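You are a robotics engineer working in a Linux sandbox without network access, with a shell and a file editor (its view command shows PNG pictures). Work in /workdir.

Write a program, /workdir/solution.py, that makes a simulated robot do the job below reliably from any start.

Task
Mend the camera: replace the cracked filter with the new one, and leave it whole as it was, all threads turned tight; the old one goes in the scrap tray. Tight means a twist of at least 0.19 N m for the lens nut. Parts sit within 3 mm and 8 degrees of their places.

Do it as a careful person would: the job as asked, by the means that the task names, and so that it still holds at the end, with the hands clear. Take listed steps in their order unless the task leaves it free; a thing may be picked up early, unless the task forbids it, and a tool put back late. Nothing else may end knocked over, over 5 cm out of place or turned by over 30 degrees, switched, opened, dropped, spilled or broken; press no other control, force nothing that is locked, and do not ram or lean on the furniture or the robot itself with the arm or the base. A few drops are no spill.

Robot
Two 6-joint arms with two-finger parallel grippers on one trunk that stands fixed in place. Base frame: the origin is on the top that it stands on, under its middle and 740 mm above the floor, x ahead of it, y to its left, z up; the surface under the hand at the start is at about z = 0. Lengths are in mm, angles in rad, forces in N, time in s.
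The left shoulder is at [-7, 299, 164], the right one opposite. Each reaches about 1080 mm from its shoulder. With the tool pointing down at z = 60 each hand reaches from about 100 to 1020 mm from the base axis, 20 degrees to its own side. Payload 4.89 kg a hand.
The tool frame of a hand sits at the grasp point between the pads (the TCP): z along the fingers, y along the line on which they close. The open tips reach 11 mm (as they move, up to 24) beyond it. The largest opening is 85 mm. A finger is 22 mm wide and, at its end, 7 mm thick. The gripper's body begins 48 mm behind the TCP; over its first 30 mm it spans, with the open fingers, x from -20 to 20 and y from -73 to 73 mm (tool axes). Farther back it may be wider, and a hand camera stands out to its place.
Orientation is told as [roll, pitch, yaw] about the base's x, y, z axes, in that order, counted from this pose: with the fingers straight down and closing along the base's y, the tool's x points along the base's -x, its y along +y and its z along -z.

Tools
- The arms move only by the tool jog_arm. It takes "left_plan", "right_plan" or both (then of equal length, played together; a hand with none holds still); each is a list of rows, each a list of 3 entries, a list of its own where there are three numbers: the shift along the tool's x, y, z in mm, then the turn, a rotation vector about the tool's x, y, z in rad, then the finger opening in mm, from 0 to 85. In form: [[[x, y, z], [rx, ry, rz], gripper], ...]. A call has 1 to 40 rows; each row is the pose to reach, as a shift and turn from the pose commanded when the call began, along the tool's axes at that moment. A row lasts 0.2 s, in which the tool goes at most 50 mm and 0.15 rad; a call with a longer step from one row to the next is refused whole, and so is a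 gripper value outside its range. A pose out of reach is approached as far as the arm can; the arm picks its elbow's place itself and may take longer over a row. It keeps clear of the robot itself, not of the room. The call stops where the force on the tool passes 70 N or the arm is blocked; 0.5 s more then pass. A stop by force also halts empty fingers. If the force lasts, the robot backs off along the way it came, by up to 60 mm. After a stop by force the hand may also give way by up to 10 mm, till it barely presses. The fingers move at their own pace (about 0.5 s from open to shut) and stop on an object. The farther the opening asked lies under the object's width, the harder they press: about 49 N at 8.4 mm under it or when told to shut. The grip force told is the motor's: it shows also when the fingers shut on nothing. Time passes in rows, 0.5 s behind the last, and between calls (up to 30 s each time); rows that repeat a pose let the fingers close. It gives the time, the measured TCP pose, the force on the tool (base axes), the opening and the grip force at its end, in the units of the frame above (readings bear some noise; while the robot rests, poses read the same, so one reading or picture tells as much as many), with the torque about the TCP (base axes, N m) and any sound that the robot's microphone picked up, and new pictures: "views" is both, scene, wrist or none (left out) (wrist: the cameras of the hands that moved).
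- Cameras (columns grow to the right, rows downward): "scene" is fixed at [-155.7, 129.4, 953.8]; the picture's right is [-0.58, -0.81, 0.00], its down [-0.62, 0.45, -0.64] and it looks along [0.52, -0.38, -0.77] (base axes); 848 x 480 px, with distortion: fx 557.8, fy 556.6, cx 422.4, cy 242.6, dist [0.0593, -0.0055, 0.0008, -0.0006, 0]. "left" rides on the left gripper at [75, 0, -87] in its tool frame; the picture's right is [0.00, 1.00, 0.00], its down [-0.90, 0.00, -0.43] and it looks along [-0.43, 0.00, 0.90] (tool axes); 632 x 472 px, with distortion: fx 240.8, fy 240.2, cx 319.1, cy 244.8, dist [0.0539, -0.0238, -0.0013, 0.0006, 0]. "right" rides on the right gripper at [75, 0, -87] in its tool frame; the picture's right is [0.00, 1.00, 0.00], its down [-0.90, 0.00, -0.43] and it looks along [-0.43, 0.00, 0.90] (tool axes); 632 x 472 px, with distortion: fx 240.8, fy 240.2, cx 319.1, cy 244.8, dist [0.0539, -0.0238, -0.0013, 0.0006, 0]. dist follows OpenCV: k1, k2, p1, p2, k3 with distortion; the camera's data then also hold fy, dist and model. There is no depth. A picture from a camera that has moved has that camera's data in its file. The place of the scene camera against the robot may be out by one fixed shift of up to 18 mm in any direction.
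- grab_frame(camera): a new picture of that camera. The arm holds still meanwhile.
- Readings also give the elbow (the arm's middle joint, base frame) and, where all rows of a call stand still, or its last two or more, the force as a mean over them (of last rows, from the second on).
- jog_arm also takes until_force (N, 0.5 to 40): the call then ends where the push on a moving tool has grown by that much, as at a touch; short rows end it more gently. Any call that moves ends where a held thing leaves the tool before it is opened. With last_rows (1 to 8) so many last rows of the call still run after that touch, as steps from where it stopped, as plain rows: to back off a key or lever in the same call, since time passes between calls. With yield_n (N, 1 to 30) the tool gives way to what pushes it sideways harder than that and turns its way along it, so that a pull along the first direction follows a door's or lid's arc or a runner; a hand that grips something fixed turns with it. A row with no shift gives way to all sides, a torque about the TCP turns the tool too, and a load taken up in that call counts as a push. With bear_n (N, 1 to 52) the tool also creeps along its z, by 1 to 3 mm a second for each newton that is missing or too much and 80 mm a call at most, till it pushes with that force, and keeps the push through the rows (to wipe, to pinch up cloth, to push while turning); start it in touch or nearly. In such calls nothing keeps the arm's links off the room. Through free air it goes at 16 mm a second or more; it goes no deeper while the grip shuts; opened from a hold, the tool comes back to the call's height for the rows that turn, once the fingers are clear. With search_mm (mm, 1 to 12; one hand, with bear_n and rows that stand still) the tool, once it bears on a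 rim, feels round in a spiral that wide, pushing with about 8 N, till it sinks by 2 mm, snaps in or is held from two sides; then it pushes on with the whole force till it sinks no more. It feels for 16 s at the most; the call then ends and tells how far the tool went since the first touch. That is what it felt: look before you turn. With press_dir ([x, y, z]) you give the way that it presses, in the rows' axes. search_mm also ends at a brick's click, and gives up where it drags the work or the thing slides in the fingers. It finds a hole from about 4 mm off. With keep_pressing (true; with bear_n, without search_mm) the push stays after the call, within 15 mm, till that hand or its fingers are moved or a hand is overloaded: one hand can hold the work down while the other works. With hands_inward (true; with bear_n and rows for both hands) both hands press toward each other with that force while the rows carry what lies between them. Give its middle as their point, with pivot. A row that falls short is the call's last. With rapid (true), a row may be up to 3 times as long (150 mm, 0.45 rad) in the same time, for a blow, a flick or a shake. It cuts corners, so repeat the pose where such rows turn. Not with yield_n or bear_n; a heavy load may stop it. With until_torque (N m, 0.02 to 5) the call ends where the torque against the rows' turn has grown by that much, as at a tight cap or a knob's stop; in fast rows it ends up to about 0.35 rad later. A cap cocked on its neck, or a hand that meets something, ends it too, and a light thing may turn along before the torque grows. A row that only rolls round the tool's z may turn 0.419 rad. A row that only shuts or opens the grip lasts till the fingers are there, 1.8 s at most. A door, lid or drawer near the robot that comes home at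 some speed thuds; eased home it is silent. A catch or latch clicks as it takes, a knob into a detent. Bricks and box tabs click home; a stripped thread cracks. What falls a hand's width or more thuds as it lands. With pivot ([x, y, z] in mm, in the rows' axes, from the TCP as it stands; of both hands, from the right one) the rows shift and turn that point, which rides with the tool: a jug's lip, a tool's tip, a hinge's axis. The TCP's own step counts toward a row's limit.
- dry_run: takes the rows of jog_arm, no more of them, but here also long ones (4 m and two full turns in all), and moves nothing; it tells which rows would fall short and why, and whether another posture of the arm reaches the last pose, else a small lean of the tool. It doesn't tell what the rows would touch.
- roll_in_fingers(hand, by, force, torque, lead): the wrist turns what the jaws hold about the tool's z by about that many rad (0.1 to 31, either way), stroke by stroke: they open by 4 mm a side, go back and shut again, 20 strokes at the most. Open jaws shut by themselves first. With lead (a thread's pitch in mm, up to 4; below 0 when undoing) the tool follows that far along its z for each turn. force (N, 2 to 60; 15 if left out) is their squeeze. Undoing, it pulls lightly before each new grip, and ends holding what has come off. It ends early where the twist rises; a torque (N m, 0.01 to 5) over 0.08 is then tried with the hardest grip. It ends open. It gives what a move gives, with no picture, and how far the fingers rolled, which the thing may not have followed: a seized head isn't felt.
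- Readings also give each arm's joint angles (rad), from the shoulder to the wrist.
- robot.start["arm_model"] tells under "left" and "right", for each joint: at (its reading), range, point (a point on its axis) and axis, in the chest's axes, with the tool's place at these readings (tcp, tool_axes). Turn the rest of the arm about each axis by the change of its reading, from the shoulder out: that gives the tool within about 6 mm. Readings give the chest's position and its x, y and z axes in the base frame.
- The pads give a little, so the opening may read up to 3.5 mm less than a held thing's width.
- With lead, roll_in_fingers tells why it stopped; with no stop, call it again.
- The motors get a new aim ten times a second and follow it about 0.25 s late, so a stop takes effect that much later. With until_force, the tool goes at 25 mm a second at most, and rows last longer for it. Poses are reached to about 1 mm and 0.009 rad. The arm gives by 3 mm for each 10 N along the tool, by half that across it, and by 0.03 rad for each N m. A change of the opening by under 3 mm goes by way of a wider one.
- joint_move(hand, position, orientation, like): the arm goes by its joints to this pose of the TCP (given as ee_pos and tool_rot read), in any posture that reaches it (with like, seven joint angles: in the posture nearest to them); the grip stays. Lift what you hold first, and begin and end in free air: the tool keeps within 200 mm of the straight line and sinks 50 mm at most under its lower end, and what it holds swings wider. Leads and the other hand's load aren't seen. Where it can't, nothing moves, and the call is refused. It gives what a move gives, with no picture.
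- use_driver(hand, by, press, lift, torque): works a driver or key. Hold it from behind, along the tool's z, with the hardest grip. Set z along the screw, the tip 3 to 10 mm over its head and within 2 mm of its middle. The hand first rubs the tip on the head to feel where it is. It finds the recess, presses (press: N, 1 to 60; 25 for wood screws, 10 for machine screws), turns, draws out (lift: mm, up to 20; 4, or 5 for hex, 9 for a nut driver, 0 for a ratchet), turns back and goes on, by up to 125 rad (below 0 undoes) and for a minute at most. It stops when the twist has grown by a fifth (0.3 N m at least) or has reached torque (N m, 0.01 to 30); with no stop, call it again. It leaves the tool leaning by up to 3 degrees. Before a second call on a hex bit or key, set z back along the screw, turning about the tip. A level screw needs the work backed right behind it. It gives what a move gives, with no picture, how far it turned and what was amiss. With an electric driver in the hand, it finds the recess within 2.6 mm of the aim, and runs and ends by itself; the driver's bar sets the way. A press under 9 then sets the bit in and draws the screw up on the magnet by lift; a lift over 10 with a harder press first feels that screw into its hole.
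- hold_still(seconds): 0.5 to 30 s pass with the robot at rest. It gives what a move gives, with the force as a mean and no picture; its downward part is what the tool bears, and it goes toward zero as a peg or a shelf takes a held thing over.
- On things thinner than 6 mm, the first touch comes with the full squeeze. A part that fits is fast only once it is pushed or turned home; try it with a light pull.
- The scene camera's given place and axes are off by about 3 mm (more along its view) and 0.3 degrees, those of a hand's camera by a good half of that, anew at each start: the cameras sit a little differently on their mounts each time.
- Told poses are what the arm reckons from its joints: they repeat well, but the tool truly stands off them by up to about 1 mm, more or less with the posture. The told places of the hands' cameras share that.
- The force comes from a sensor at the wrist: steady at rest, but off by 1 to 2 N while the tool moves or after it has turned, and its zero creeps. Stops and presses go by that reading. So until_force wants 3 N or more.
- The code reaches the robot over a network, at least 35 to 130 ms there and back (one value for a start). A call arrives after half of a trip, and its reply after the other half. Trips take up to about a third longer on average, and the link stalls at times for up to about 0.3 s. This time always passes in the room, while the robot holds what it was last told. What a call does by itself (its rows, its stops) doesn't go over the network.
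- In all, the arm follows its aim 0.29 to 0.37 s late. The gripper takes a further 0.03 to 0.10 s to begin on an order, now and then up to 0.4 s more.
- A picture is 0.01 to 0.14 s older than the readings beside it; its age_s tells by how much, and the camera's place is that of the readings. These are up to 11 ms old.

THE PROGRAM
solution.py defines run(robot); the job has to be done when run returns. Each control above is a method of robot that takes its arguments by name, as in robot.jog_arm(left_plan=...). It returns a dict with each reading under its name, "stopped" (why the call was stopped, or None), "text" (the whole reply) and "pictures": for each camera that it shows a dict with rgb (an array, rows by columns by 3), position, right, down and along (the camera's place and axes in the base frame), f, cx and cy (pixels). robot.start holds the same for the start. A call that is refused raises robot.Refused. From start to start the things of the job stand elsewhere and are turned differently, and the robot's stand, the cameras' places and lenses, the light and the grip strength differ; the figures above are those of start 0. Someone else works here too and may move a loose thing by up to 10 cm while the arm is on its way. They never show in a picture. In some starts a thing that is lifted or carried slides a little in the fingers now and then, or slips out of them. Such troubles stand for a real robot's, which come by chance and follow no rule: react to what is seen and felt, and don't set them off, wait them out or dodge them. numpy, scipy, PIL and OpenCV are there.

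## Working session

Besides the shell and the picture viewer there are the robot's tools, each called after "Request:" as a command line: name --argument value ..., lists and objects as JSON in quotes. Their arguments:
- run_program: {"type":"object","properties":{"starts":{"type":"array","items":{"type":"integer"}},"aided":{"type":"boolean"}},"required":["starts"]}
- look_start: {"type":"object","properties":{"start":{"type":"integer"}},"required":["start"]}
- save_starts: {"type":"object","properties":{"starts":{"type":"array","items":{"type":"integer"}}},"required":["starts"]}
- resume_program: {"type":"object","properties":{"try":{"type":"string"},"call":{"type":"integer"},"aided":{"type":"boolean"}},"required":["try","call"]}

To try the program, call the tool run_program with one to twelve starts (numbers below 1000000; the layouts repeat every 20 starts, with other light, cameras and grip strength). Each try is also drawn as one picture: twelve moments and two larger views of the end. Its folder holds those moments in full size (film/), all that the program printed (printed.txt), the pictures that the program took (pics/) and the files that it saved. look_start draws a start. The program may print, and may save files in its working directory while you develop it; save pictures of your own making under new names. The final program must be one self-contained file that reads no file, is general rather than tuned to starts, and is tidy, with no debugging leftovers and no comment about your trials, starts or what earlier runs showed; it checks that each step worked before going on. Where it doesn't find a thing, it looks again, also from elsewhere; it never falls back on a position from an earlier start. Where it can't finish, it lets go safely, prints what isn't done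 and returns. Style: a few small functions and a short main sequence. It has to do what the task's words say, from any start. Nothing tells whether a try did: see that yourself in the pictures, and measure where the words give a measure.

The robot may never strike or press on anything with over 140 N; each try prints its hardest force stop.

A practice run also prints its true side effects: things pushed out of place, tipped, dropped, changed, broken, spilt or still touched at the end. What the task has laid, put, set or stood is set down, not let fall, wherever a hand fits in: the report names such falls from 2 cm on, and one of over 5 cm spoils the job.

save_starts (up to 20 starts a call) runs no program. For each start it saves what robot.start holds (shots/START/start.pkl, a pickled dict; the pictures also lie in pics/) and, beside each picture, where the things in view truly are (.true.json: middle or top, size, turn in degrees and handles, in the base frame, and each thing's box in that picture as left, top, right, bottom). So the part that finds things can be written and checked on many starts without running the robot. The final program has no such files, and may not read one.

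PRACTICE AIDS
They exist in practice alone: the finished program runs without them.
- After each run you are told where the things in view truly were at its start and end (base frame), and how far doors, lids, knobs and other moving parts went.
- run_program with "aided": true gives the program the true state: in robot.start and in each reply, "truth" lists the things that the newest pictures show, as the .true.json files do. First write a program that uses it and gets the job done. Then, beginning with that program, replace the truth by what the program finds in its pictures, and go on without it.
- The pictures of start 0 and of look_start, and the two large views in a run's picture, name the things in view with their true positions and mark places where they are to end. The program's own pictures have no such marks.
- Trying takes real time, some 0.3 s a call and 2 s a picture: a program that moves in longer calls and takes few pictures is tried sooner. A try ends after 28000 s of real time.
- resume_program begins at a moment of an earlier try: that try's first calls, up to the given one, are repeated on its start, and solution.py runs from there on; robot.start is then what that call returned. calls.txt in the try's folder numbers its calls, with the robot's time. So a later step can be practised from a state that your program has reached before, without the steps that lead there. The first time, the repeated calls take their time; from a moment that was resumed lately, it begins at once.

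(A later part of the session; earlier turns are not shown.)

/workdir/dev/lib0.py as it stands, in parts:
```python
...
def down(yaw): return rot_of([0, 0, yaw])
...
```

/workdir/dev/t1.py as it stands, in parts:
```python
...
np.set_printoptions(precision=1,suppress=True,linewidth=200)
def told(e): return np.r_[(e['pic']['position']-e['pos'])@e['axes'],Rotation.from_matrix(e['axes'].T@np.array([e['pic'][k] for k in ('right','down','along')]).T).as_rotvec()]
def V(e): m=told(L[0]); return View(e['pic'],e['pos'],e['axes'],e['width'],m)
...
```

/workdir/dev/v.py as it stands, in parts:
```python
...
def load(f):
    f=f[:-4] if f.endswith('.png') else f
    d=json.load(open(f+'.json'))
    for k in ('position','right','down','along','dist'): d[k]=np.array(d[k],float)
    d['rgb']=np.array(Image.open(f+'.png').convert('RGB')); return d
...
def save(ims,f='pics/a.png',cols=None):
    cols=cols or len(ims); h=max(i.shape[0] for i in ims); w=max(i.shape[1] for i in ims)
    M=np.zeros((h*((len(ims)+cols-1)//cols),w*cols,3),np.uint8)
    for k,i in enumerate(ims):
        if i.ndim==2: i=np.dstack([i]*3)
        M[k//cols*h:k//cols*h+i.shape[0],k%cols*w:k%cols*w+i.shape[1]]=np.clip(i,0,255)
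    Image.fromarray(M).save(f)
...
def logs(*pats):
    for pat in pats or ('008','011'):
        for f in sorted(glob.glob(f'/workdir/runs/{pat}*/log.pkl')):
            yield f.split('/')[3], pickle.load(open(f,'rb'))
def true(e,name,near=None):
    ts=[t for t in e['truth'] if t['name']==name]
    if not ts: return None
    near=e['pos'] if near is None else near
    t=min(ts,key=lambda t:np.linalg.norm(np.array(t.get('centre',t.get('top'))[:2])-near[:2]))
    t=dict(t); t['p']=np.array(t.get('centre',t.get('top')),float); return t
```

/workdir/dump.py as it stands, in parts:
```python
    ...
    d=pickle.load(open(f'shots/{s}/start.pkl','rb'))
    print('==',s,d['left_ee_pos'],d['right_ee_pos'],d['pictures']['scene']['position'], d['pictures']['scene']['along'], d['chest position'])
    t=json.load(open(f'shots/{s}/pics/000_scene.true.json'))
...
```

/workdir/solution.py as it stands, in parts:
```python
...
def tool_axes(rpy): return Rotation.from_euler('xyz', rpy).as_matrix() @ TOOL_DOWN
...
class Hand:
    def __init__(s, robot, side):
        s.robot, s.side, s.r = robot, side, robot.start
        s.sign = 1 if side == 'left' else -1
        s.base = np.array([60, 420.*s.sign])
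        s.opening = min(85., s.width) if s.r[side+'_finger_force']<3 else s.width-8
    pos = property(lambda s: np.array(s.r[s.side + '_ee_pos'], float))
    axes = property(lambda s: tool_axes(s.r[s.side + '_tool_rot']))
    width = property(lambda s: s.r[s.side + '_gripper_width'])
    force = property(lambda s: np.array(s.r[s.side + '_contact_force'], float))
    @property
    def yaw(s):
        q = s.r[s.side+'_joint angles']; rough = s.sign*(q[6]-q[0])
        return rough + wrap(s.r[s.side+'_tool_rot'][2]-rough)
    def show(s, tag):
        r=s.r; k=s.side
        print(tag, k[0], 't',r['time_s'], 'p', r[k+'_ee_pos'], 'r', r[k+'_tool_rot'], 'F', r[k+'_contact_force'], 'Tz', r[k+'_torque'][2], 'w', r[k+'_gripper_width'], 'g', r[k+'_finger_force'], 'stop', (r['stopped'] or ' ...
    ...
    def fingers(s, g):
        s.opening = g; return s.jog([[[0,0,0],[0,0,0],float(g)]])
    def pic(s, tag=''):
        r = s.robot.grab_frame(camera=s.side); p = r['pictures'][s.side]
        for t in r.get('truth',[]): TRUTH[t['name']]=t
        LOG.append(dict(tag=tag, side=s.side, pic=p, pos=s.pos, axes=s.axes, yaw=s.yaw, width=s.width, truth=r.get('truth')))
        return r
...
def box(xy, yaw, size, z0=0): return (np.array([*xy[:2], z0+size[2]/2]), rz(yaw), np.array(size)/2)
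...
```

```bash
cd /workdir && cp -r src src_old && cat > src/p0_head.py <<'E'
"""Mend the camera: swap its cracked filter for the new one and screw it together again.

Lengths are in mm and angles in rad, in the robot's base frame. A pose is [x, y, z, yaw];
that of a part is told at the middle of its foot.
"""
from dataclasses import dataclass
from itertools import product

import cv2
import numpy as np
from scipy import ndimage
from scipy.optimize import least_squares
from scipy.spatial.transform import Rotation

# The things of the job; the long side of each lies along its own y.
FOOT_SIZE, BODY_SIZE, STUD_SIZE = (100, 190, 8), (66, 146, 58), (12, 12, 94)
NUT_SIZE, FILTER_SIZE = (26, 26, 15), (34, 34, 14)
PLATE_SIZE, BARREL_SIZE = (52, 138, 21), (36, 36, 59)
BORE_RADIUS, NUT_FACE_RADIUS, GLASS_RADIUS = 3.2, 12.6, 13.2
STUD_OFFSET, FILTER_Z, BLOCK_Z, NUT_Z = 56, 58, 59, 80
THREAD_LENGTH, THREAD_PITCH = 6, 1.0
TRAY_SIZE, TRAY_WALL = (90, 110, 22), 4
LEAFLET_WIDTH, LEAFLET_LENGTH, LEAFLET_LEAN = 420, 297, np.radians(27)

# Twists in N m; the job asks for 0.19.
TIGHTENING_TWIST, PROOF_TWIST, UNDOING_TWIST = 0.3, 0.26, 0.8

# The robot: its trunk as (place, size), and each arm's way to where it waits.
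TRUNK = [((-15, 0), (170, 100, 135)), ((-40, 0), (110, 40, 900))]
SHOULDER_SIZE, SHOULDER_KEEP_OFF = (136, 136, 240), 225
WAY_ASIDE = {
    "left": [(370, 330, 390, 0), (380, 560, 390, 0.5), (230, 760, 380, 1.2)],
    "right": [(370, -330, 390, 0), (380, -560, 390, -0.5), (230, -760, 380, -1.2), (-150, -850, 380, -2.1)],
}
TOOL_DOWN = np.diag([-1.0, 1.0, -1.0])
HIGH_Z, DETOUR_X = 390, 190
APPROACH_GAP, RELEASE_GAP, SQUEEZE = 14, 10, 8.5


class Trouble(Exception):
    """A step has not worked."""


class WrongHand(Trouble):
    """A step needs the other hand."""


# ---------------------------------------------------------------- geometry

def wrap(angle, period=2 * np.pi):
    return (angle + period / 2) % period - period / 2


def turn(yaw, pitch=0.0):
    return Rotation.from_euler("yz", [pitch, yaw]).as_matrix()


def apart(a, b):
    """Distance between two places as seen from above."""
    return float(np.hypot(a[0] - b[0], a[1] - b[1]))


def shifted(pose, by):
    """The pose shifted along its own axes."""
    return np.r_[pose[:3] + turn(pose[3]) @ by, pose[3]]


def raised(pose, by):
    return shifted(pose, [0, 0, by])


def at_height(pose, z):
    return raised(pose, z - pose[2])


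def level_grid(centre, z, reach, step):
    """Points of a level square round a place; rows run along x and columns along y."""
    steps = np.arange(-int(reach / step), int(reach / step) + 1) * step
    x, y = np.meshgrid(centre[0] + steps, centre[1] + steps, indexing="ij")
    return np.stack([x, y, np.full(x.shape, float(z))], -1)


@dataclass
class Box:
    centre: np.ndarray
    axes: np.ndarray
    half: np.ndarray

    @staticmethod
    def standing(pose, size):
        return Box(raised(pose, size[2] / 2)[:3], turn(pose[3]), np.array(size) / 2)

    def distance(self, points):
        """Signed distance of points from the box."""
        over = np.abs((points - self.centre) @ self.axes) - self.half
        return np.linalg.norm(np.maximum(over, 0), axis=-1) + np.minimum(over.max(-1), 0)

    def entry(self, start, end):
        """The share of a straight way that lies before the box; 1 if the way is free."""
        along = (end - start) @ self.axes + 1e-9
        into, out = np.sort(((self.centre - start) @ self.axes + [self.half, -self.half]) / along, axis=0)
        return into.max() if 0 < into.max() < min(out.min(), 1) else 1.0


E
cat > src/p1_vision.py <<'E'
# ---------------------------------------------------------------- seeing

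class View:
    """A hand camera's picture with its geometry, and the cues that the finders use."""

    def __init__(self, picture, tcp, tool_axes, opening, mount):
        self.lens, self.tcp, self.tool_axes, self.opening = picture, tcp, tool_axes, opening
        self.remount(mount)
        rgb = cv2.GaussianBlur(np.asarray(picture["rgb"], np.float32), (0, 0), 0.7) + 6
        white = np.median(rgb[rgb.min(2) >= np.percentile(rgb.min(2), 70)], axis=0)
        red, green, blue = np.moveaxis(rgb / white, 2, 0)
        self.grey = (red + green + blue) / 3
        self.teal = np.maximum(green - red - np.abs(green - blue), 0)
        self.red = (red - np.maximum(green, blue)) / self.grey
        self.blue = (blue - np.maximum(red, green)) / self.grey

    def remount(self, mount):
        """Place the camera by its position and rotation vector in the tool's frame."""
        self.eye = self.tcp + self.tool_axes @ mount[:3]
        self.axes = self.tool_axes @ Rotation.from_rotvec(mount[3:]).as_matrix()

    def pixels(self, points):
        x, y, z = np.moveaxis((points - self.eye) @ self.axes, -1, 0)
        x, y = x / np.maximum(z, 5), y / np.maximum(z, 5)
        k1, k2, p1, p2, k3 = self.lens["dist"]
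        r2 = np.minimum(x * x + y * y, 3)
        gain = 1 + r2 * (k1 + r2 * (k2 + r2 * k3)) + np.clip(2 * (p1 * y + p2 * x), -0.1, 0.1)
        return np.stack([self.lens["cx"] + self.lens["f"] * (x * gain + p2 * r2),
                         self.lens["cy"] + self.lens["fy"] * (y * gain + p1 * r2)], -1)

    def rays(self, pixels):
        lens = self.lens
        matrix = np.array([[lens["f"], 0, lens["cx"]], [0, lens["fy"], lens["cy"]], [0, 0, 1]])
        flat = cv2.undistortPoints(pixels, matrix, np.array(lens["dist"], float))
        return np.c_[flat[:, 0], np.ones(len(flat))] @ self.axes.T

    def pixel_size(self, pose):
        return np.linalg.norm(pose[:3] - self.eye) / self.lens["f"]

    def sample(self, cue, points):
        """The cue's values at a two-dimensional array of points."""
        where = self.pixels(points).astype(np.float32)
        return cv2.remap(cue, where, None, cv2.INTER_LINEAR, borderMode=cv2.BORDER_REPLICATE)

    def shows(self, points):
        """Which points lie in the picture, ahead of the fingers or between them."""
        gap = [[13, -self.opening / 2, 22], [13, self.opening / 2, 22], [20, 0, -40]]
        (left, tips), (right, _), (_, palm) = self.pixels(self.tcp + gap @ self.tool_axes.T).astype(int)
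        mask = np.zeros_like(self.grey)
        mask[2:tips, 2:-2] = mask[tips:palm, left:right] = 1
        return self.sample(mask, points) > 0.99


@dataclass
class Outline:
    """Edge points of a part, with outward normals and the cue that changes across them."""
    points: np.ndarray
    normals: np.ndarray
    cue: str
    rises: int  # 1 if the cue rises outward, -1 if it falls, 0 if it may do either
    far_side_only: bool = False

    @staticmethod
    def circle(radius, z, cue, rises):
        angles = np.linspace(0, 2 * np.pi, 60, endpoint=False)
        normals = np.c_[np.cos(angles), np.sin(angles), 0 * angles]
        return Outline(normals * radius + [0, 0, z], normals, cue, rises)

    @staticmethod
    def dark_ends(size):
        x, y, z = size[0] / 2, size[1] / 2, size[2]
        sides = [[s * x, t, z, s, 0, 0] for s in (1, -1) for t in np.arange(2 - y, y - 1) if abs(t) > y - 18]
        ends = [[t, s * y, z, 0, s, 0] for s in (1, -1) for t in np.arange(3 - x, x - 2, 2)]
        return Outline(*np.hsplit(np.array(sides + ends), 2), "grey", 1, far_side_only=True)

    def offsets(self, view, pose, reach):
        """How far out each edge point really shows, how clearly, and how the pose would move it."""
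        arms, normals = self.points @ turn(pose[3]).T, self.normals @ turn(pose[3]).T
        sights = pose[:3] + arms - view.eye
        away = np.sum(sights * normals, 1)
        steps = np.arange(-reach, reach, view.pixel_size(pose) / 5)
        profiles = view.sample(getattr(view, self.cue), pose[:3] + arms[:, None] + steps[:, None] * normals[:, None])
        if self.cue == "grey":
            profiles /= profiles.mean(1, keepdims=True)
        slopes = 5 * ndimage.gaussian_filter1d(profiles, 3, axis=1, order=1, mode="nearest")
        slopes = slopes * self.rises if self.rises else np.abs(slopes)
        clearness = np.clip(slopes.max(1) / 0.022, 0, 1) ** 2
        effect = np.c_[normals[:, :2], -away / sights[:, 2], np.cross(arms, normals)[:, 2]]
        used = (away > 0) | (not self.far_side_only)
        return steps[slopes.argmax(1)][used], clearness[used], effect[used]

    def fit(self, view, pose, reach, free=(1, 1, 0, 1)):
        """Lay the outline on the picture's edges. Gives the pose, and the share of it that fits."""
        pose, pixel = np.array(pose, float), view.pixel_size(pose)
        stiffness = np.diag(np.where(free, 0.01, 1e12))
        for tolerance in np.geomspace(reach, 0.8 * pixel, 6):
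            offsets, clearness, effect = self.offsets(view, pose, tolerance + 2 * pixel)
            weighted = effect.T * clearness / (1 + (offsets / tolerance) ** 2) ** 2
            change = np.linalg.solve(weighted @ effect + stiffness, weighted @ offsets)
            pose += change
        return pose, np.mean(clearness * (np.abs(offsets - effect @ change) < 0.3 + 0.6 * pixel))


BORE = Outline.circle(BORE_RADIUS, NUT_SIZE[2], "grey", 1)
NUT_FACE = Outline.circle(NUT_FACE_RADIUS, NUT_SIZE[2], "grey", 0)
GLASS = Outline.circle(GLASS_RADIUS, FILTER_SIZE[2], "teal", -1)
PLATE = Outline.dark_ends(PLATE_SIZE)


def ring(inner, outer):
    radius = np.linalg.norm(level_grid((0, 0), 0, outer, 1), axis=-1)
    return ((radius >= inner) & (radius <= outer)).astype(np.uint8)


def mean_under(image, mask):
    return cv2.filter2D(image, -1, mask / mask.sum())


def peaks(score, grid, least, spacing):
    """Points of the grid where the score has a high enough peak, the best first."""
    tops = (score == ndimage.maximum_filter(score, spacing)) & (score > least)
    return grid[tops][np.argsort(-score[tops])][:20]


def find_nuts(view, around, reach):
    """Nuts with their foot as high as `around`: a dark bore in an even face."""
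    grid = level_grid(around, around[2] + NUT_SIZE[2], reach + 12, 1.0)
    grey = view.sample(view.grey, grid)
    score = 1 - mean_under(cv2.erode(grey, None), ring(0, 3.5)) / cv2.erode(cv2.blur(grey, (3, 3)), ring(6, 9))
    fits = [BORE.fit(view, [x, y, around[2], 0], 1.2) for x, y, _ in peaks(score * view.shows(grid), grid, 0.1, 9)]
    return [pose for pose, share in fits if share > 0.7]


def find_filters(view, around, reach):
    """Filters with their foot as high as `around`: a teal disc of the right size."""
    grid = level_grid(around, around[2] + FILTER_SIZE[2], reach + 20, 2.0)
    teal = np.minimum(view.sample(view.teal, grid), 0.3)
    score = mean_under(teal, ring(0, 6.5)) - 2 * mean_under(teal, ring(8.5, 10))
    fits = [GLASS.fit(view, [x, y, around[2], 0], 3) for x, y, _ in peaks(score * view.shows(grid), grid, 0.07, 13)]
    return [pose for pose, share in fits if share > 0.55]


def is_cracked(view, pose):
    """Whether thin, pale lines stand out of a filter's glass."""
    grey = view.sample(view.grey, level_grid(pose, pose[2] + FILTER_SIZE[2], 10, 0.5))
    lines = cv2.morphologyEx(grey, cv2.MORPH_TOPHAT, ring(0, 4)) / grey
    return np.percentile(lines[ring(0, 20) > 0], 90) > 0.09


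def find_dark_oblongs(view, around, reach, size):
    """Rough poses of dark boxes on a lighter ground, the best first."""
    grid, kernel = level_grid(around, around[2] + size[2], reach + 90, 3.0), level_grid((0, 0), 1, 105, 3.0)
    grey, shown = view.sample(view.grey, grid), view.shows(grid)
    ground = cv2.blur(cv2.morphologyEx(grey, cv2.MORPH_CLOSE, np.ones((41, 41), np.uint8)), (21, 21))
    dark = np.clip(3.2 - 4 * grey / ground, 0, 1)
    yaws, scores = np.radians(np.arange(-90, 90, 5)), []
    for yaw in yaws:
        outside = Box.standing([0, 0, 0, yaw], size).distance(kernel)
        scores.append(mean_under(dark * shown, outside < 0) - mean_under(dark, (outside > 5) & (outside < 22)))
    grid[..., 2] = yaws[np.argmax(scores, 0)]
    return [np.array([x, y, around[2], yaw]) for x, y, yaw in peaks(np.max(scores, 0), grid, 0.3, 25)]


def find_blocks(view, around, reach):
    """Lens blocks with their foot as high as `around`, by the outline of the plate."""
    rough = [PLATE.fit(view, pose, 10)[0] for pose in find_dark_oblongs(view, around, reach, PLATE_SIZE)]
    fits = [PLATE.fit(view, pose, 3) for pose in rough]
    return [np.r_[pose[:3], around[3] + wrap(pose[3] - around[3], np.pi)] for pose, share in fits if share > 0.7]


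def find_trays(view, around, reach):
    """The red tray, if all of it is in view."""
    grid = level_grid(around, around[2] + TRAY_SIZE[2] - TRAY_WALL, reach + 80, 2.0)
    red = ndimage.binary_opening((view.sample(view.red, grid) > 0.3) & view.shows(grid), iterations=2)
    labels, count = ndimage.label(red)
    frames = [cv2.minAreaRect(grid[labels == label + 1][:, :2].astype(np.float32)) for label in range(count)]
    return [np.array([x, y, around[2], np.radians(angle + 90 * (a > b))])
            for (x, y), (a, b), angle in frames if np.abs(np.sort([a, b]) - TRAY_SIZE[:2]).max() < 16]


def find_cameras(view, around, reach):
    """Rough poses of the whole camera: a dark box with blue sides."""
    return [pose for pose in find_dark_oblongs(view, around, reach, BODY_SIZE)
            if np.mean(view.sample(view.blue, level_grid(pose, BODY_SIZE[2], 80, 2.0)) > 0.2) > 0.02]


def matched_points(first, second):
    """Points in space of the corners that show in two views taken a little apart."""
    images = [np.clip(view.grey * 160, 0, 255).astype(np.uint8) for view in (first, second)]
    corners = cv2.goodFeaturesToTrack(images[0], 700, 0.01, 4)
    moved, tracked, _ = cv2.calcOpticalFlowPyrLK(*images, corners, None, winSize=(13, 13), maxLevel=4)
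    a, b = first.rays(corners), second.rays(moved)
    across, base = np.cross(a, b), second.eye - first.eye
    size = np.maximum(np.linalg.norm(across, axis=1), 1e-6)
    points = first.eye + a * (np.sum(np.cross(base, b) * across, 1) / size ** 2)[:, None]
    return points[(tracked[:, 0] == 1) & (np.abs(across @ base) / size < 2)]


def find_leaflets(views):
    """The leaning leaflet as a box behind its printed face, from a row of views."""
    points = np.vstack([matched_points(a, b) for a, b in zip(views, views[1:]) if apart(a.eye, b.eye) < 100])
    points = points[(points[:, 2] > 15) & (points[:, 2] < LEAFLET_LENGTH)]
    face = []
    for yaw in np.radians(np.arange(-60, 60)):
        local = points @ turn(yaw, LEAFLET_LEAN)
        near = np.abs(local[:, 0, None] - local[::5, 0]) < 5
        if near.size and near.sum(0).max() > len(face):
            face, axes = local[near[:, near.sum(0).argmax()]], turn(yaw, LEAFLET_LEAN)
    if len(face) < 80:
        return []
    across, depth = np.sort(face[:, 1]), np.median(face[:, 0])
    ends = np.searchsorted(across, across + LEAFLET_WIDTH)
    first = np.argmax(ends - np.arange(len(across)))
    right, left = across[first], across[ends[first] - 1]
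    centre = [depth + 27, (left + right) / 2, depth * np.tan(LEAFLET_LEAN) + LEAFLET_LENGTH / 2]
    return [Box(axes @ centre, axes, np.array([30, LEAFLET_WIDTH - (left - right) / 2, LEAFLET_LENGTH / 2]))]


def find_bare_table(views, around):
    """Rows of [x, y, radius]: how far the table is bare round each of many places."""
    grid = level_grid(around, 0, 420, 4.0)
    bare = np.zeros(grid.shape[:2], bool)
    for view in views:
        grey = view.sample(cv2.blur(view.grey, (3, 3)), grid)
        labels, _ = ndimage.label((cv2.dilate(grey, None) < 1.12 * cv2.erode(grey, None)) & view.shows(grid))
        bare |= labels == np.bincount(labels[labels > 0]).argmax()
    grid[..., 2] = 4.0 * ndimage.distance_transform_edt(bare)
    return grid[::3, ::3].reshape(-1, 3)


def stud_pose(camera, side, z):
    return shifted(camera, [0, side * STUD_OFFSET, z])


def calibrate(views, camera, mount):
    """From turned views of both nuts: where the camera stands and how the hand's own is mounted."""
    seen = [(view, side, view.pixels(raised(NUT_FACE.fit(view, nut, 1.2)[0], NUT_SIZE[2])[:3]))
            for view, side in product(views, (1, -1))
            for nut in find_nuts(view, stud_pose(camera, side, NUT_Z), 10)[:1]]

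    def misses(change):
        for view in views:
            view.remount(mount + change[4:])
        pixels = [view.pixels(stud_pose(camera + change[:4], side, NUT_Z + NUT_SIZE[2])[:3]) - pixel
                  for view, side, pixel in seen]
        return np.r_[np.ravel(pixels) / 0.3, change[2] / 0.5, change[4:7] / 3, change[7:] / 0.004]

    best = least_squares(misses, np.zeros(10), x_scale="jac", loss="soft_l1")
    if np.sum(np.abs(best.fun[:2 * len(seen)]) < 3) < 3 * len(views):
        raise Trouble("the nuts do not show where the camera should have them")
    return camera + best.x[:4], mount + best.x[4:]


E
cat > src/p2_hand.py <<'E'
# ---------------------------------------------------------------- the things and the hands

@dataclass(eq=False)
class Kind:
    """A sort of thing: its boxes, how it is found, and how wide and how high it is gripped."""
    sizes: tuple
    find: object
    outline: Outline = None
    width: float = 0.0
    grip_z: float = 0.0


NUT = Kind((NUT_SIZE,), find_nuts, BORE, NUT_SIZE[0], 26)
FILTER = Kind((FILTER_SIZE,), find_filters, GLASS, FILTER_SIZE[0], 28.5)
BLOCK = Kind((PLATE_SIZE, BARREL_SIZE), find_blocks, PLATE, BARREL_SIZE[0], 51)
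TRAY = Kind(((*TRAY_SIZE[:2], TRAY_WALL),), find_trays)


@dataclass(eq=False)
class Thing:
    kind: Kind
    pose: np.ndarray  # where it was last known to be
    seat: np.ndarray = None  # its place in the camera
    cracked: bool = False

    def boxes(self):
        boxes = [Box.standing(self.pose, size) for size in self.kind.sizes]
        if self.kind is TRAY:
            x, y, z = TRAY_SIZE
            for side in (0.5, -0.5):
                boxes.append(Box.standing(shifted(self.pose, [side * (x - TRAY_WALL), 0, 0]), (TRAY_WALL, y, z)))
                boxes.append(Box.standing(shifted(self.pose, [0, side * (y - TRAY_WALL), 0]), (x, TRAY_WALL, z)))
        return boxes


class Hand:
    """An arm with its gripper and camera, and the thing that it holds."""

    def __init__(self, robot, side):
        self.robot, self.side, self.reply = robot, side, robot.start
        self.sign = 1 if side == "left" else -1
        self.shoulder = np.add(robot.start["chest position"], robot.start["arm_model"][side]["point"][0])[:2]
        self.opening = 85.0
        self.load, self.hang = None, None  # what is held, and its pose as seen from the hand's
        picture = robot.start["pictures"][side]
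        axes = self.axes.T @ np.transpose([picture[name] for name in ("right", "down", "along")])
        self.mount = np.r_[(picture["position"] - self.pose[:3]) @ self.axes, Rotation.from_matrix(axes).as_rotvec()]

    def reads(self, name):
        return self.reply[f"{self.side}_{name}"]

    @property
    def axes(self):
        return Rotation.from_euler("xyz", self.reads("tool_rot")).as_matrix() @ TOOL_DOWN

    @property
    def pose(self):
        """The tool's pose, with a yaw that counts whole turns of the wrist."""
        joints = self.reads("joint angles")
        wound = self.sign * (joints[-1] - joints[0])
        return np.r_[self.reads("ee_pos"), wound + wrap(self.reads("tool_rot")[2] - wound)]

    def row(self, pose):
        spin = Rotation.from_matrix(self.axes.T @ turn(pose[3]) @ TOOL_DOWN).as_rotvec()
        if spin[2] * (pose[3] - self.pose[3]) > 1:
            spin *= 1 - 2 * np.pi / np.linalg.norm(spin)
        return [((pose[:3] - self.pose[:3]) @ self.axes).tolist(), spin.tolist(), float(self.opening)]

    def reaches(self, way):
        plan = {f"{self.side}_plan": [self.row(pose) for pose in way]}
        return "every row is in reach" in self.robot.dry_run(**plan)["text"]

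    def jog(self, rows, **options):
        self.reply = self.robot.jog_arm(**{f"{self.side}_plan": rows}, **options)
        if self.load:
            self.load.pose = shifted(self.pose, self.hang[:3]) + [0, 0, 0, self.hang[3]]
            if self.reads("gripper_width") < self.load.kind.width - 6:
                self.load = None
                raise Trouble("it slipped out of the fingers")

    def stay(self, rows=1, **options):
        self.jog([[[0, 0, 0], [0, 0, 0], float(self.opening)]] * rows, **options)

    def head_for(self, goal, step=45.0, **options):
        """Move in a straight line, as far as the call goes."""
        way = np.abs(goal - self.pose)
        count = 1 + int(max(min(np.linalg.norm(way[:3]) / step, 38), way[3] / 0.14))
        rows = [self.row(pose) for pose in np.linspace(self.pose, goal, count + 1)[1:]]
        self.jog(rows + rows[-1:], **options)

    def go(self, goal, within=5.0, **options):
        """Move in a straight line, and make sure of arriving."""
        for _ in range(3):
            self.head_for(goal, **options)
            miss = np.linalg.norm((goal - self.pose) * [1, 1, 1, STUD_OFFSET])
            if miss < within or self.reply["stopped"]:
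                break
        if miss > 5:
            raise Trouble("the hand was stopped on its way")

    def creep(self, goal, **options):
        self.go(goal, step=5.0, until_force=9, **options)

    def look(self):
        self.stay(views="wrist")
        return View(self.reply["pictures"][self.side], self.pose[:3], self.axes, self.reads("gripper_width"), self.mount)

    def set_fingers(self, opening):
        self.opening = opening
        self.stay()

    def hold(self, thing):
        """Shut the fingers on a thing, check its width, and note how it hangs."""
        self.set_fingers(thing.kind.width - SQUEEZE)
        if abs(self.reads("gripper_width") - thing.kind.width) > 3.5:
            self.set_fingers(thing.kind.width + APPROACH_GAP)
            raise Trouble("it is not between the fingers")
        self.load = thing
        self.note_hang(thing.pose)

    def note_hang(self, load_pose):
        offset = load_pose - self.pose
        self.hang = np.r_[offset[:3] @ turn(self.pose[3]), wrap(offset[3]) * (self.load.kind is BLOCK)]

    def note_slide(self):
        """See how far the load has slid down in the fingers. Tells whether it still hangs true."""
        view, outline = self.look(), self.load.kind.outline
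        fits = [outline.fit(view, raised(self.load.pose, -drop), 1.5, free=(0, 0, 1, 0)) for drop in range(0, 16, 3)]
        pose, share = max(fits, key=lambda fit: fit[1])
        if share > 0.45:
            self.note_hang(pose)
        return share > 0.45

    def pose_for(self, load_pose):
        """The hand's pose that puts its load at the given one; the fingers keep a load midway."""
        return shifted(load_pose - [0, 0, 0, self.hang[3]], self.hang[:3] * [-1, 0, -1])

    def release(self):
        width, self.load = self.load.kind.width, None
        self.set_fingers(width + RELEASE_GAP)

    def roll(self, sense, force, torque):
        """Turn a nut along its thread, on (1) or off (-1). Tells whether that came to an end."""
        self.reply = self.robot.roll_in_fingers(
            hand=self.side, by=31 * sense, lead=THREAD_PITCH * sense, force=force, torque=torque)
        return bool(self.reply["stopped"])

    def spheres(self, poses):
        """Centres and radii of spheres that cover hand, load and wrist, at each of the poses."""
        gap = (self.load.kind.width + APPROACH_GAP if self.load else self.opening) / 2
        finger = [(x, gap + 4, z, 6) for x in (-6, 6) for z in (-17, -6)]
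        finger += [(0, gap + 8, 10, 12), (0, gap + 18, 32, 17), (0, gap + 25, 55, 19), (0, 54, 72, 21)]
        balls = [(x, side * y, z, radius) for x, y, z, radius in finger for side in (1, -1)]
        balls += [(0, 0, 70, 28), (0, 0, 110, 42), (0, 0, 170, 48), (0, 0, 242, 60),
                  (-80, 0, 100, 23), (-55, 0, 112, 18), (45, 0, 98, 26)]
        if self.load:
            width, length, _ = self.load.kind.sizes[0]
            balls += [(*shifted(self.hang, [0, end * (length - width), 12])[:3], 0.6 * width) for end in (-0.5, 0, 0.5)]
        x, y, z, radii = np.transpose(balls)
        place = poses[:, :1] + 1j * poses[:, 1:2]
        arm = place - complex(*self.shoulder)
        heading = np.angle(arm) + self.sign * np.arcsin(127 / np.maximum(np.abs(arm), 127))
        wrist = np.exp(1j * heading) * (-100 + 1j * self.sign * np.array([0, 70, 140]))
        level = place + np.c_[np.exp(1j * poses[:, 3:]) * (x + 1j * y), wrist]
        return np.stack([level.real, level.imag, poses[:, 2:3] + np.r_[z, 242, 242, 242]], -1), np.r_[radii, 60, 60, 65]


# ---------------------------------------------------------------- finding a way

class Bench:
    """What stands where, and which hand is at work."""

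    def __init__(self, robot):
        self.left, self.right = Hand(robot, "left"), Hand(robot, "right")
        self.hand = self.left
        self.fixed = [Box.standing([*place, 0, 0], size) for place, size in TRUNK]
        self.fixed += [Box.standing([*hand.shoulder, 0, 0], SHOULDER_SIZE) for hand in (self.left, self.right)]
        self.camera, self.bare_table, self.things = None, None, {}

    def boxes(self, but=None):
        standing = [thing for thing in self.things.values() if thing not in (but, self.hand.load)]
        return self.fixed + [box for thing in standing for box in thing.boxes()]

    def in_sight(self, view, point, but=None):
        return all(box.entry(view.eye, point[:3]) > 0.97 for box in self.boxes(but))

    def ground(self, place, thing):
        """The height at which a thing would rest at this place."""
        if thing.seat is not None and apart(place, thing.seat) < 6:
            return thing.seat[2]
        above, below = at_height(place, HIGH_Z)[:3], at_height(place, 0)[:3]
        return HIGH_Z * (1 - min(box.entry(above, below) for box in self.boxes(thing)))

    def room(self, poses, but=None, hand=None):
        """The least gap between a hand and what stands around, at each of the poses."""
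        hand = hand or self.hand
        centres, radii = hand.spheres(poses)
        gaps = [(box.distance(centres) - radii).min(-1) for box in self.boxes(but)]
        return np.min(gaps + [np.linalg.norm(poses[:, :2] - hand.shoulder, axis=1) - SHOULDER_KEEP_OFF], axis=0)

    def route(self, goal, but=None):
        """Corners of a way that goes up, across at the lowest free height, and down to the goal."""
        start, tight = self.hand.pose, []
        lowest = max(start[2], goal[2])
        ways = [[start, goal], [start, np.r_[DETOUR_X, start[1:]], np.r_[DETOUR_X, goal[1:]], goal]]
        for z, way in product(np.arange(lowest, max(lowest, 330) + 1, 15), ways):
            corners = [at_height(corner, z) for corner in way]
            path = np.vstack([np.linspace(a, b, 40) for a, b in zip(corners, corners[1:])])
            tight.append((20 * min(self.room(path, but).min(), 12) - 0.3 * z - 10 * len(way), corners + [goal]))
        return max(tight, key=lambda option: option[0])[1]

    def travel(self, goal):
        for corner in self.route(goal):
            if not np.allclose(corner, self.hand.pose, rtol=0, atol=[2, 2, 4, 0.02]):
                self.hand.go(corner)

    def roomiest(self, poses, but=None):
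        """Of poses in order of liking, one that has room and is in reach; None if there is none."""
        room = self.room(np.array(poses), but)
        for index in np.argsort(np.arange(len(poses)) - np.minimum(room, 20), kind="stable"):
            if room[index] > 0 and self.hand.reaches(self.route(poses[index], but)):
                return poses[index]
        return None

    def turned(self, pose):
        """The pose at each yaw that suits the hand, in twelfths of a turn, the least turned first."""
        twelfth = np.pi / 6
        steps = (0, -1, 1, -2, 2, -3, 3, -4, -5)
        return [np.r_[pose[:3], wrap(pose[3], twelfth) + self.hand.sign * step * twelfth] for step in steps]

    def free_spot(self):
        """A bare place nearby for the load, with room for this hand and for the left one."""
        hand, table = self.hand, self.bare_table
        places = table[(table[:, 2] > hand.load.kind.sizes[0][1] / 2 + 10) & (table[:, 0] > 70)
                       & (table[:, 0] < self.camera[0] + 170), :2]
        options = []
        for spot in self.turned(np.zeros(4))[:7]:
            poses = hand.pose_for(spot + [0, 0, 0, hand.hang[3]]) + np.c_[places, np.zeros_like(places)]
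            room = np.min([self.room(poses, hand=user) for user in {hand, self.left}], axis=0)
            score = 10 * np.minimum(room, 40) - np.linalg.norm(places - hand.pose[:2], axis=1) - 20 * abs(spot[3])
            options.append((score.max(), np.r_[places[score.argmax()], 0, spot[3] + hand.hang[3]]))
        return max(options, key=lambda option: option[0])[1]

    def change_hands(self):
        """Send the working arm aside and fetch the other one."""
        leaving, coming = self.hand, self.right if self.hand is self.left else self.left
        self.travel(np.array(WAY_ASIDE[leaving.side][0], float))
        for corner in WAY_ASIDE[leaving.side][1:]:
            leaving.go(corner)
        self.hand = coming
        for corner in WAY_ASIDE[coming.side][-2::-1]:
            coming.go(corner)


E
cat > src/p3_job.py <<'E'
# ---------------------------------------------------------------- looking for things

def sighted(bench, view, thing, reach):
    """Look for a thing round its last known place in one view, and note where it is."""
    found = []
    for level in (0, FILTER_Z, NUT_Z):
        for rough in thing.kind.find(view, at_height(thing.pose, level), reach):
            ground = 0 if thing.kind is TRAY else bench.ground(rough, thing)
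            if abs(ground - level) < 10 and bench.in_sight(view, raised(rough, thing.kind.sizes[0][2] + 10), thing):
                found += thing.kind.find(view, at_height(rough, ground), 5)[:1]
    if thing.kind is FILTER:
        found = [pose for pose in found if is_cracked(view, pose) == thing.cracked]
    if found:
        thing.pose = min(found, key=lambda pose: apart(pose, thing.pose))
    return bool(found)


def lookouts(bench, thing):
    """Places to look from: over the thing's last known place first, then all over the table."""
    x, y = thing.pose[:2]
    lattice = product(np.arange(bench.camera[0] + 150, -50, -130), range(-450, 451, 150), [250], [0])
    first = bench.ground(thing.pose, thing) + thing.kind.sizes[0][1] + 110
    return [(x, y, first, 0), (x, y, 300, 0)] + sorted(lattice, key=lambda place: apart(place, thing.pose))


def locate(bench, thing):
    for lookout in lookouts(bench, thing):
        pose = bench.roomiest(bench.turned(lookout))
        if pose is not None:
            bench.travel(pose)
            if sighted(bench, bench.hand.look(), thing, 220 + apart(pose, thing.pose)):
                return
    raise Trouble("it is nowhere to be seen")


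def survey(bench):
    """Look over the table from high up until the camera shows at one place in several views."""
    views, fixed = [], bench.fixed
    for lanes in ((120, -90), (15, -200), (230, 60)):
        for y, sense in zip(lanes, (-1, 1)):
            for x in (180, 240, 300, 360)[::sense]:
                bench.hand.go((x, y, HIGH_Z, 0))
                views.append(bench.hand.look())
        bench.fixed = fixed + find_leaflets(views)
        seen = [pose for view in views for pose in find_cameras(view, [*view.eye[:2], 0], 300)
                if bench.in_sight(view, raised(pose, BODY_SIZE[2]))]
        alike = max(([other for other in seen if apart(other, pose) < 20] for pose in seen), key=len, default=[])
        if len(alike) >= 3:
            return views, np.median(alike, axis=0)
    raise Trouble("the camera is nowhere to be seen")


def measure_camera(bench, rough):
    hand = bench.hand
    for lift in (0, 20, 45):
        views = []
        for yaw, z in ((np.pi / 2, 175), (np.pi / 4, 150), (0, 150), (-np.pi / 4, 150), (-np.pi / 2, 175)):
            bench.travel(rough + [0, 0, z + lift, yaw])
            views.append(hand.look())
        try:
            bench.camera, hand.mount = calibrate(views, rough, hand.mount)
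            return
        except Trouble as trouble:
            print(f"Looking again: {trouble}.")
    raise Trouble("the camera cannot be measured")


def take_stock(bench):
    """Clear the right arm away, then find the camera with its parts, the new filter and the tray."""
    for hand in (bench.right, bench.left):
        hand.go(at_height(hand.pose, HIGH_Z))
        hand.go(WAY_ASIDE[hand.side][0])
    for corner in WAY_ASIDE["right"][1:]:
        bench.right.go(corner)
    views, rough = survey(bench)
    measure_camera(bench, rough)
    camera = bench.camera
    bench.bare_table = find_bare_table(views, camera)
    bench.fixed += [Box.standing(camera, FOOT_SIZE), Box.standing(camera, BODY_SIZE)]
    bench.fixed += [Box.standing(stud_pose(camera, side, 0), STUD_SIZE) for side in (1, -1)]
    for name, kind, seat in (("left nut", NUT, stud_pose(camera, 1, NUT_Z)),
                             ("right nut", NUT, stud_pose(camera, -1, NUT_Z)),
                             ("lens block", BLOCK, raised(camera, BLOCK_Z)),
                             ("cracked filter", FILTER, raised(camera, FILTER_Z))):
        bench.things[name] = Thing(kind, seat, seat, cracked=kind is FILTER)
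    for name, kind, seat in (("scrap tray", TRAY, None), ("new filter", FILTER, raised(camera, FILTER_Z))):
        thing = Thing(kind, camera, seat)
        if not any(sighted(bench, view, thing, 450) for view in reversed(views)):
            locate(bench, thing)
        bench.things[name] = thing


# ---------------------------------------------------------------- the steps of the job

def grip_poses(bench, thing):
    """Poses in which the hand could take a thing; the lens block is best taken square."""
    poses = bench.turned(raised(thing.pose, thing.kind.grip_z))
    if thing.kind is BLOCK:
        poses.sort(key=lambda pose: abs(wrap(pose[3] - thing.pose[3], np.pi)))
    return poses


def unscrew(bench, nut, stud):
    hand, grip = bench.hand, raised(stud, NUT.grip_z) - [0, 0, 0, np.pi / 2]
    bench.travel(raised(grip, 45))
    hand.creep(grip, within=0.6)
    for _ in range(6):
        if hand.roll(-1, 30, UNDOING_TWIST) and hand.reads("gripper_width") < NUT.width + 2:
            nut.pose = raised(hand.pose, -NUT.grip_z)
            return hand.hold(nut)
        hand.go(at_height(grip, hand.pose[2]), within=0.6)
    raise Trouble("it does not come off its thread")


def pick(bench, thing):
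    hand = bench.hand
    grip = bench.roomiest(grip_poses(bench, thing), but=thing)
    if grip is None:
        raise WrongHand("this hand cannot get at it")
    bench.travel(raised(grip, 45))
    if not sighted(bench, hand.look(), thing, 10):
        raise Trouble("it is no longer where it was seen")
    grip[:2] = thing.pose[:2]
    hand.go(raised(grip, 42))
    hand.creep(grip, within=0.6)
    hand.hold(thing)
    pose, share = thing.kind.outline.fit(hand.look(), thing.pose, 3)
    if share < 0.45:
        hand.release()
        raise Trouble("it does not lie true between the fingers")
    hand.note_hang(pose)


def take(bench, thing):
    """Find a thing, unscrew it if it is on a stud, and lift it clear."""
    hand = bench.hand
    hand.opening = thing.kind.width + APPROACH_GAP
    locate(bench, thing)
    studs = [stud_pose(bench.camera, side, NUT_Z) for side in (1, -1)]
    stud = min(studs, key=lambda pose: apart(pose, thing.pose))
    if thing.kind is NUT and apart(stud, thing.pose) < 6:
        unscrew(bench, thing, stud)
    else:
        pick(bench, thing)
    hand.go(raised(hand.pose, 24), step=5.0, until_force=15)


def set_down(bench, place, fitting=False):
    """Carry the load to a place and lower it until it rests there; feel for the way into a fit."""
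    hand = bench.hand
    bench.travel(raised(hand.pose_for(place), 34))
    if not hand.note_slide() and fitting:
        raise Trouble("it has shifted in the fingers")
    hand.go(raised(hand.pose_for(place), 26), within=0.5)
    hand.head_for(raised(hand.pose_for(place), -6), step=3.0, until_force=5)
    if hand.load.pose[2] > place[2] + 1.8:
        hand.note_slide()
    if hand.load.pose[2] > place[2] + 1.8 and fitting:
        hand.stay(rows=4, bear_n=8, search_mm=4)
    if abs(hand.load.pose[2] - place[2]) > (2.5 if fitting else 6):
        hand.go(raised(hand.pose, 26))
        raise Trouble("it does not come to rest at the right height")
    hand.release()


def confirm(bench, thing, place, within):
    """Lift the hand, and see that the thing stays at its place."""
    hand = bench.hand
    hand.go(raised(hand.pose, 48))
    pose, share = thing.kind.outline.fit(hand.look(), at_height(thing.pose, place[2]), 3)
    if share < 0.5 or apart(pose, place) > within:
        raise Trouble("it does not sit in its place")
    thing.pose = pose


def put_aside(bench, thing):
    spot = bench.free_spot()
    set_down(bench, spot)
    confirm(bench, thing, spot, 10)


def put_in_tray(bench, thing):
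    hand, tray = bench.hand, bench.things["scrap tray"]
    locate(bench, tray)
    above = bench.roomiest(bench.turned([*tray.pose[:2], TRAY_WALL + thing.kind.grip_z + 15, 0]), but=tray)
    if above is None:
        raise WrongHand("this hand cannot get at the tray")
    set_down(bench, at_height(above, TRAY_WALL))
    confirm(bench, thing, at_height(above, TRAY_WALL), 10)
    locate(bench, tray)
    if np.any(np.abs((thing.pose - tray.pose)[:3] @ turn(tray.pose[3])) > np.divide(TRAY_SIZE, 2) - [15, 15, 0]):
        raise Trouble("it is not in the tray")


def insert(bench, thing, place):
    if bench.hand is not bench.left:
        raise WrongHand("only the left hand has measured the camera")
    set_down(bench, place + [0, 0, 0, np.pi * round(bench.hand.hang[3] / np.pi)], fitting=True)


def put_in_place(bench, thing):
    insert(bench, thing, thing.seat)
    confirm(bench, thing, thing.seat, 2.2)


def bears_twist(hand):
    """Twist a nut on in small steps. Tells whether the wrist felt the proof twist."""
    slack, twists = hand.reads("torque")[2], [0, 0]
    hand.set_fingers(0)
    while len(twists) < 26 and np.mean(twists[-3:]) < PROOF_TWIST:
        hand.jog([[[0, 0, 0], [0, 0, 0.025], 0]])
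        twists.append(hand.reads("torque")[2] - slack)
    hand.set_fingers(NUT.width + RELEASE_GAP)
    return np.mean(twists[-3:]) >= PROOF_TWIST


def screw_tight(bench, nut):
    hand, grip = bench.hand, raised(nut.seat, NUT.grip_z)
    insert(bench, nut, raised(nut.seat, THREAD_LENGTH))
    hand.go(raised(grip, THREAD_LENGTH), within=0.6)
    for _ in range(5):
        if hand.roll(1, 15, TIGHTENING_TWIST):
            break
        hand.go(at_height(grip, max(hand.pose[2], grip[2])), within=0.6)
    hand.go(grip, within=0.6)
    tight = bears_twist(hand)
    hand.go(raised(grip, 20))
    nut.pose, share = NUT_FACE.fit(hand.look(), raised(nut.seat, 1), 3, free=(0, 0, 1, 0))
    if not tight or share < 0.4 or abs(nut.pose[2] - nut.seat[2]) > 2:
        raise Trouble("it is not screwed home")


def let_go(bench):
    """Leave the hand empty and clear, with whatever it held set down."""
    hand = bench.hand
    try:
        if hand.load:
            put_aside(bench, hand.load)
    except Trouble:
        if hand.load:
            hand.head_for(at_height(hand.pose, hand.load.kind.grip_z), step=4.0, until_force=5)
            hand.release()
    hand.head_for(at_height(hand.pose, max(hand.pose[2], 170)))


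def carry_out(bench, name, step):
    """Take a thing and do a step with it; after a mishap, begin again from where it then lies."""
    hand = bench.left
    for _ in range(8):
        try:
            if bench.hand is not hand:
                bench.change_hands()
            take(bench, bench.things[name])
            return step(bench, bench.things[name])
        except Trouble as trouble:
            print(f"The {name}: {trouble}.")
            let_go(bench)
            if isinstance(trouble, WrongHand):
                hand = bench.right if hand is bench.left else bench.left
    raise Trouble(f"too many tries with the {name}")


def run(robot):
    bench = Bench(robot)
    steps = [("left nut", put_aside), ("right nut", put_aside), ("lens block", put_aside),
             ("cracked filter", put_in_tray), ("new filter", put_in_place), ("lens block", put_in_place),
             ("left nut", screw_tight), ("right nut", screw_tight)]
    try:
        take_stock(bench)
        while steps:
            carry_out(bench, *steps[0])
            steps.pop(0)
        print("The camera is mended.")
    except (Trouble, robot.Refused) as trouble:
        print(f"Giving up: {trouble}. Not done:",
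              "; ".join(f"{name}, {step.__name__.replace('_', ' ')}" for name, step in steps))
    let_go(bench)
E
cat > dev/trace.py <<'E'


# ================= development tracing (not part of the final program)
import sys, pickle, traceback, inspect
LOG=[]; TR=open('trace.txt','w'); _run=run
def tr(*a): print(*a,file=TR,flush=True)
class Spy:
    def __init__(s,robot): s._r=robot; s.start=robot.start; s.Refused=robot.Refused; s.n=0
    def __getattr__(s,name):
        f=getattr(s._r,name)
        def call(**kw):
            r=f(**kw); s.n+=1
            chain='>'.join(x.function for x in inspect.stack(0)[1:][::-1] if x.function not in ('run','carry_out','jog','head_for','call','<module>') and x.frame.f_globals is globals())
            if name=='dry_run':
                if 'every row' not in r['text']: tr(s.n,chain,'DRY',r['text'][:90].replace('\n',' '))
                return r
            k=kw.get('hand') or ('left' if 'left_plan' in kw else 'right')
            tr(s.n,chain,k[0],r['time_s'],r[k+'_ee_pos'],r[k+'_tool_rot'][1:],'F',r[k+'_contact_force'],'T',r[k+'_torque'][2],'w',r[k+'_gripper_width'],r[k+'_finger_force'],r.get('fingers rolled',''),r.get('sound',''),(r['stopped'] or '')[:70], f'PIC{len(LOG)}' if kw.get('views') else '')
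            return r
        return call
_look=Hand.look
def look(s):
    v=_look(s); LOG.append(dict(tag=inspect.stack(0)[1].function,side=s.side,pic=v.lens,pos=v.tcp,axes=v.tool_axes,width=v.opening,mount=s.mount,yaw=s.pose[3],truth=s.reply.get('truth'),hang=s.hang,
        things={k:t.pose for k,t in BENCH.things.items()},load=[k for k,t in BENCH.things.items() if t is s.load],n=s.robot.n)); return v
Hand.look=look
_nh=Hand.note_hang
def note_hang(s,p): _nh(s,p); tr('   hang',np.round(s.hang,3))
Hand.note_hang=note_hang
_fit=Outline.fit
def fit(s,*a,**k):
    r=_fit(s,*a,**k); c=sys._getframe(1).f_code.co_name
    if c in ('confirm','screw_tight','pick'): tr('   fit',c,np.round(r[0],2),round(r[1],2))
    return r
Outline.fit=fit
_bi=Bench.__init__
def bench_init(s,robot):
    global BENCH; BENCH=s; _bi(s,robot)
Bench.__init__=bench_init
_co=carry_out; STATES=[]
def carry_out(bench,name,step):
    tr('STEP',name,step.__name__,'after call',bench.hand.robot.n)
    STATES.append(dict(n=bench.hand.robot.n,time=bench.hand.reply['time_s'],camera=bench.camera,mount=bench.left.mount,bare=bench.bare_table,fixed=[(b.centre,b.axes,b.half) for b in bench.fixed],things={k:(t.pose,t.seat) for k,t in bench.things.items()}))
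    if len(STATES)==1: tr('   camera',np.round(bench.camera,3),'mount',np.round(bench.left.mount,3))
    return _co(bench,name,step)
def run(robot):
    np.set_printoptions(suppress=True,linewidth=200)
    try: _run(Spy(robot))
    except Exception: traceback.print_exc(file=TR); print(traceback.format_exc()[-400:])
    finally: TR.flush(); pickle.dump(LOG,open('log.pkl','wb')); pickle.dump(STATES,open('states.pkl','wb'))
E
cat > mk.sh <<'E'
#!/bin/bash
cd /workdir; cat src/p0_head.py src/p1_vision.py src/p2_hand.py src/p3_job.py "$@" > solution.py; python3 -m py_compile solution.py && wc -l solution.py
E
chmod +x mk.sh; ./mk.sh dev/trace.py; df -h /workdir | tail -1; du -sh runs; head -5 runs/011_start4/calls.txt; grep -c . runs/011_start4/calls.txt; grep -c dry runs/011_start4/calls.txt; python3 -m pyflakes solution.py
```

```text
937 solution.py
/dev/vda        252G  2.7G   79G   4% /
1.2G	runs
1 1.3 s jog_arm
2 3.2 s jog_arm
3 4.6 s jog_arm
4 6.3 s jog_arm
5 8.4 s jog_arm
198
4
python3.13: No module named pyflakes
```

```bash
cd /workdir && cat >> dev/v.py <<'E'
SRC=''.join(open(f).read() for f in sorted(glob.glob('/workdir/src/p?_*.py')))
np.set_printoptions(precision=2,suppress=True,linewidth=220,sign=' ')
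def anytrue(L,name): return next(x for x in (true(e,name) for e in L if e['truth']) if x)
E
cat > dev/t1.py <<'E'
import sys,time; sys.path.insert(0,'dev')
from v import *
exec(SRC)
def told(e): return np.r_[(e['pic']['position']-e['pos'])@e['axes'],Rotation.from_matrix(e['axes'].T@np.array([e['pic'][k] for k in ('right','down','along')]).T).as_rotvec()]
ims=[]
for n,L in logs():
    m=told(L[0]); V=lambda e: View(e['pic'],e['pos'],e['axes'],e['width'],m)
    S=[V(e) for e in L[:4]]
    lf=find_leaflets(S); c=true(L[4],'lens block')['p']
    bs=[find_cameras(v,[*v.eye[:2],0],300) for v in S]
    cam=np.median([b[0] for b in bs if b],0)
    r=calibrate([V(e) for e in L[5:8]],cam,m)
    b=find_bare_table(S,cam); k=int(len(b)**.5); ims.append(cv2.resize(b[:,2].reshape(k,k)*2+60*(b[:,2].reshape(k,k)>0),None,fx=3,fy=3))
    print(n[4:],len(lf),[len(b) for b in bs],np.r_[r[0][:3]-c*[1,1,0],np.degrees(r[0][3])])
save(ims,cols=6)
E
python3 dev/t1.py
```

```text
Traceback (most recent call last):
  File "/workdir/dev/t1.py", line 12, in <module>
    r=calibrate([V(e) for e in L[5:8]],cam,m)
  File "<string>", line 354, in calibrate
Trouble: the nuts do not show where the camera should have them
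```

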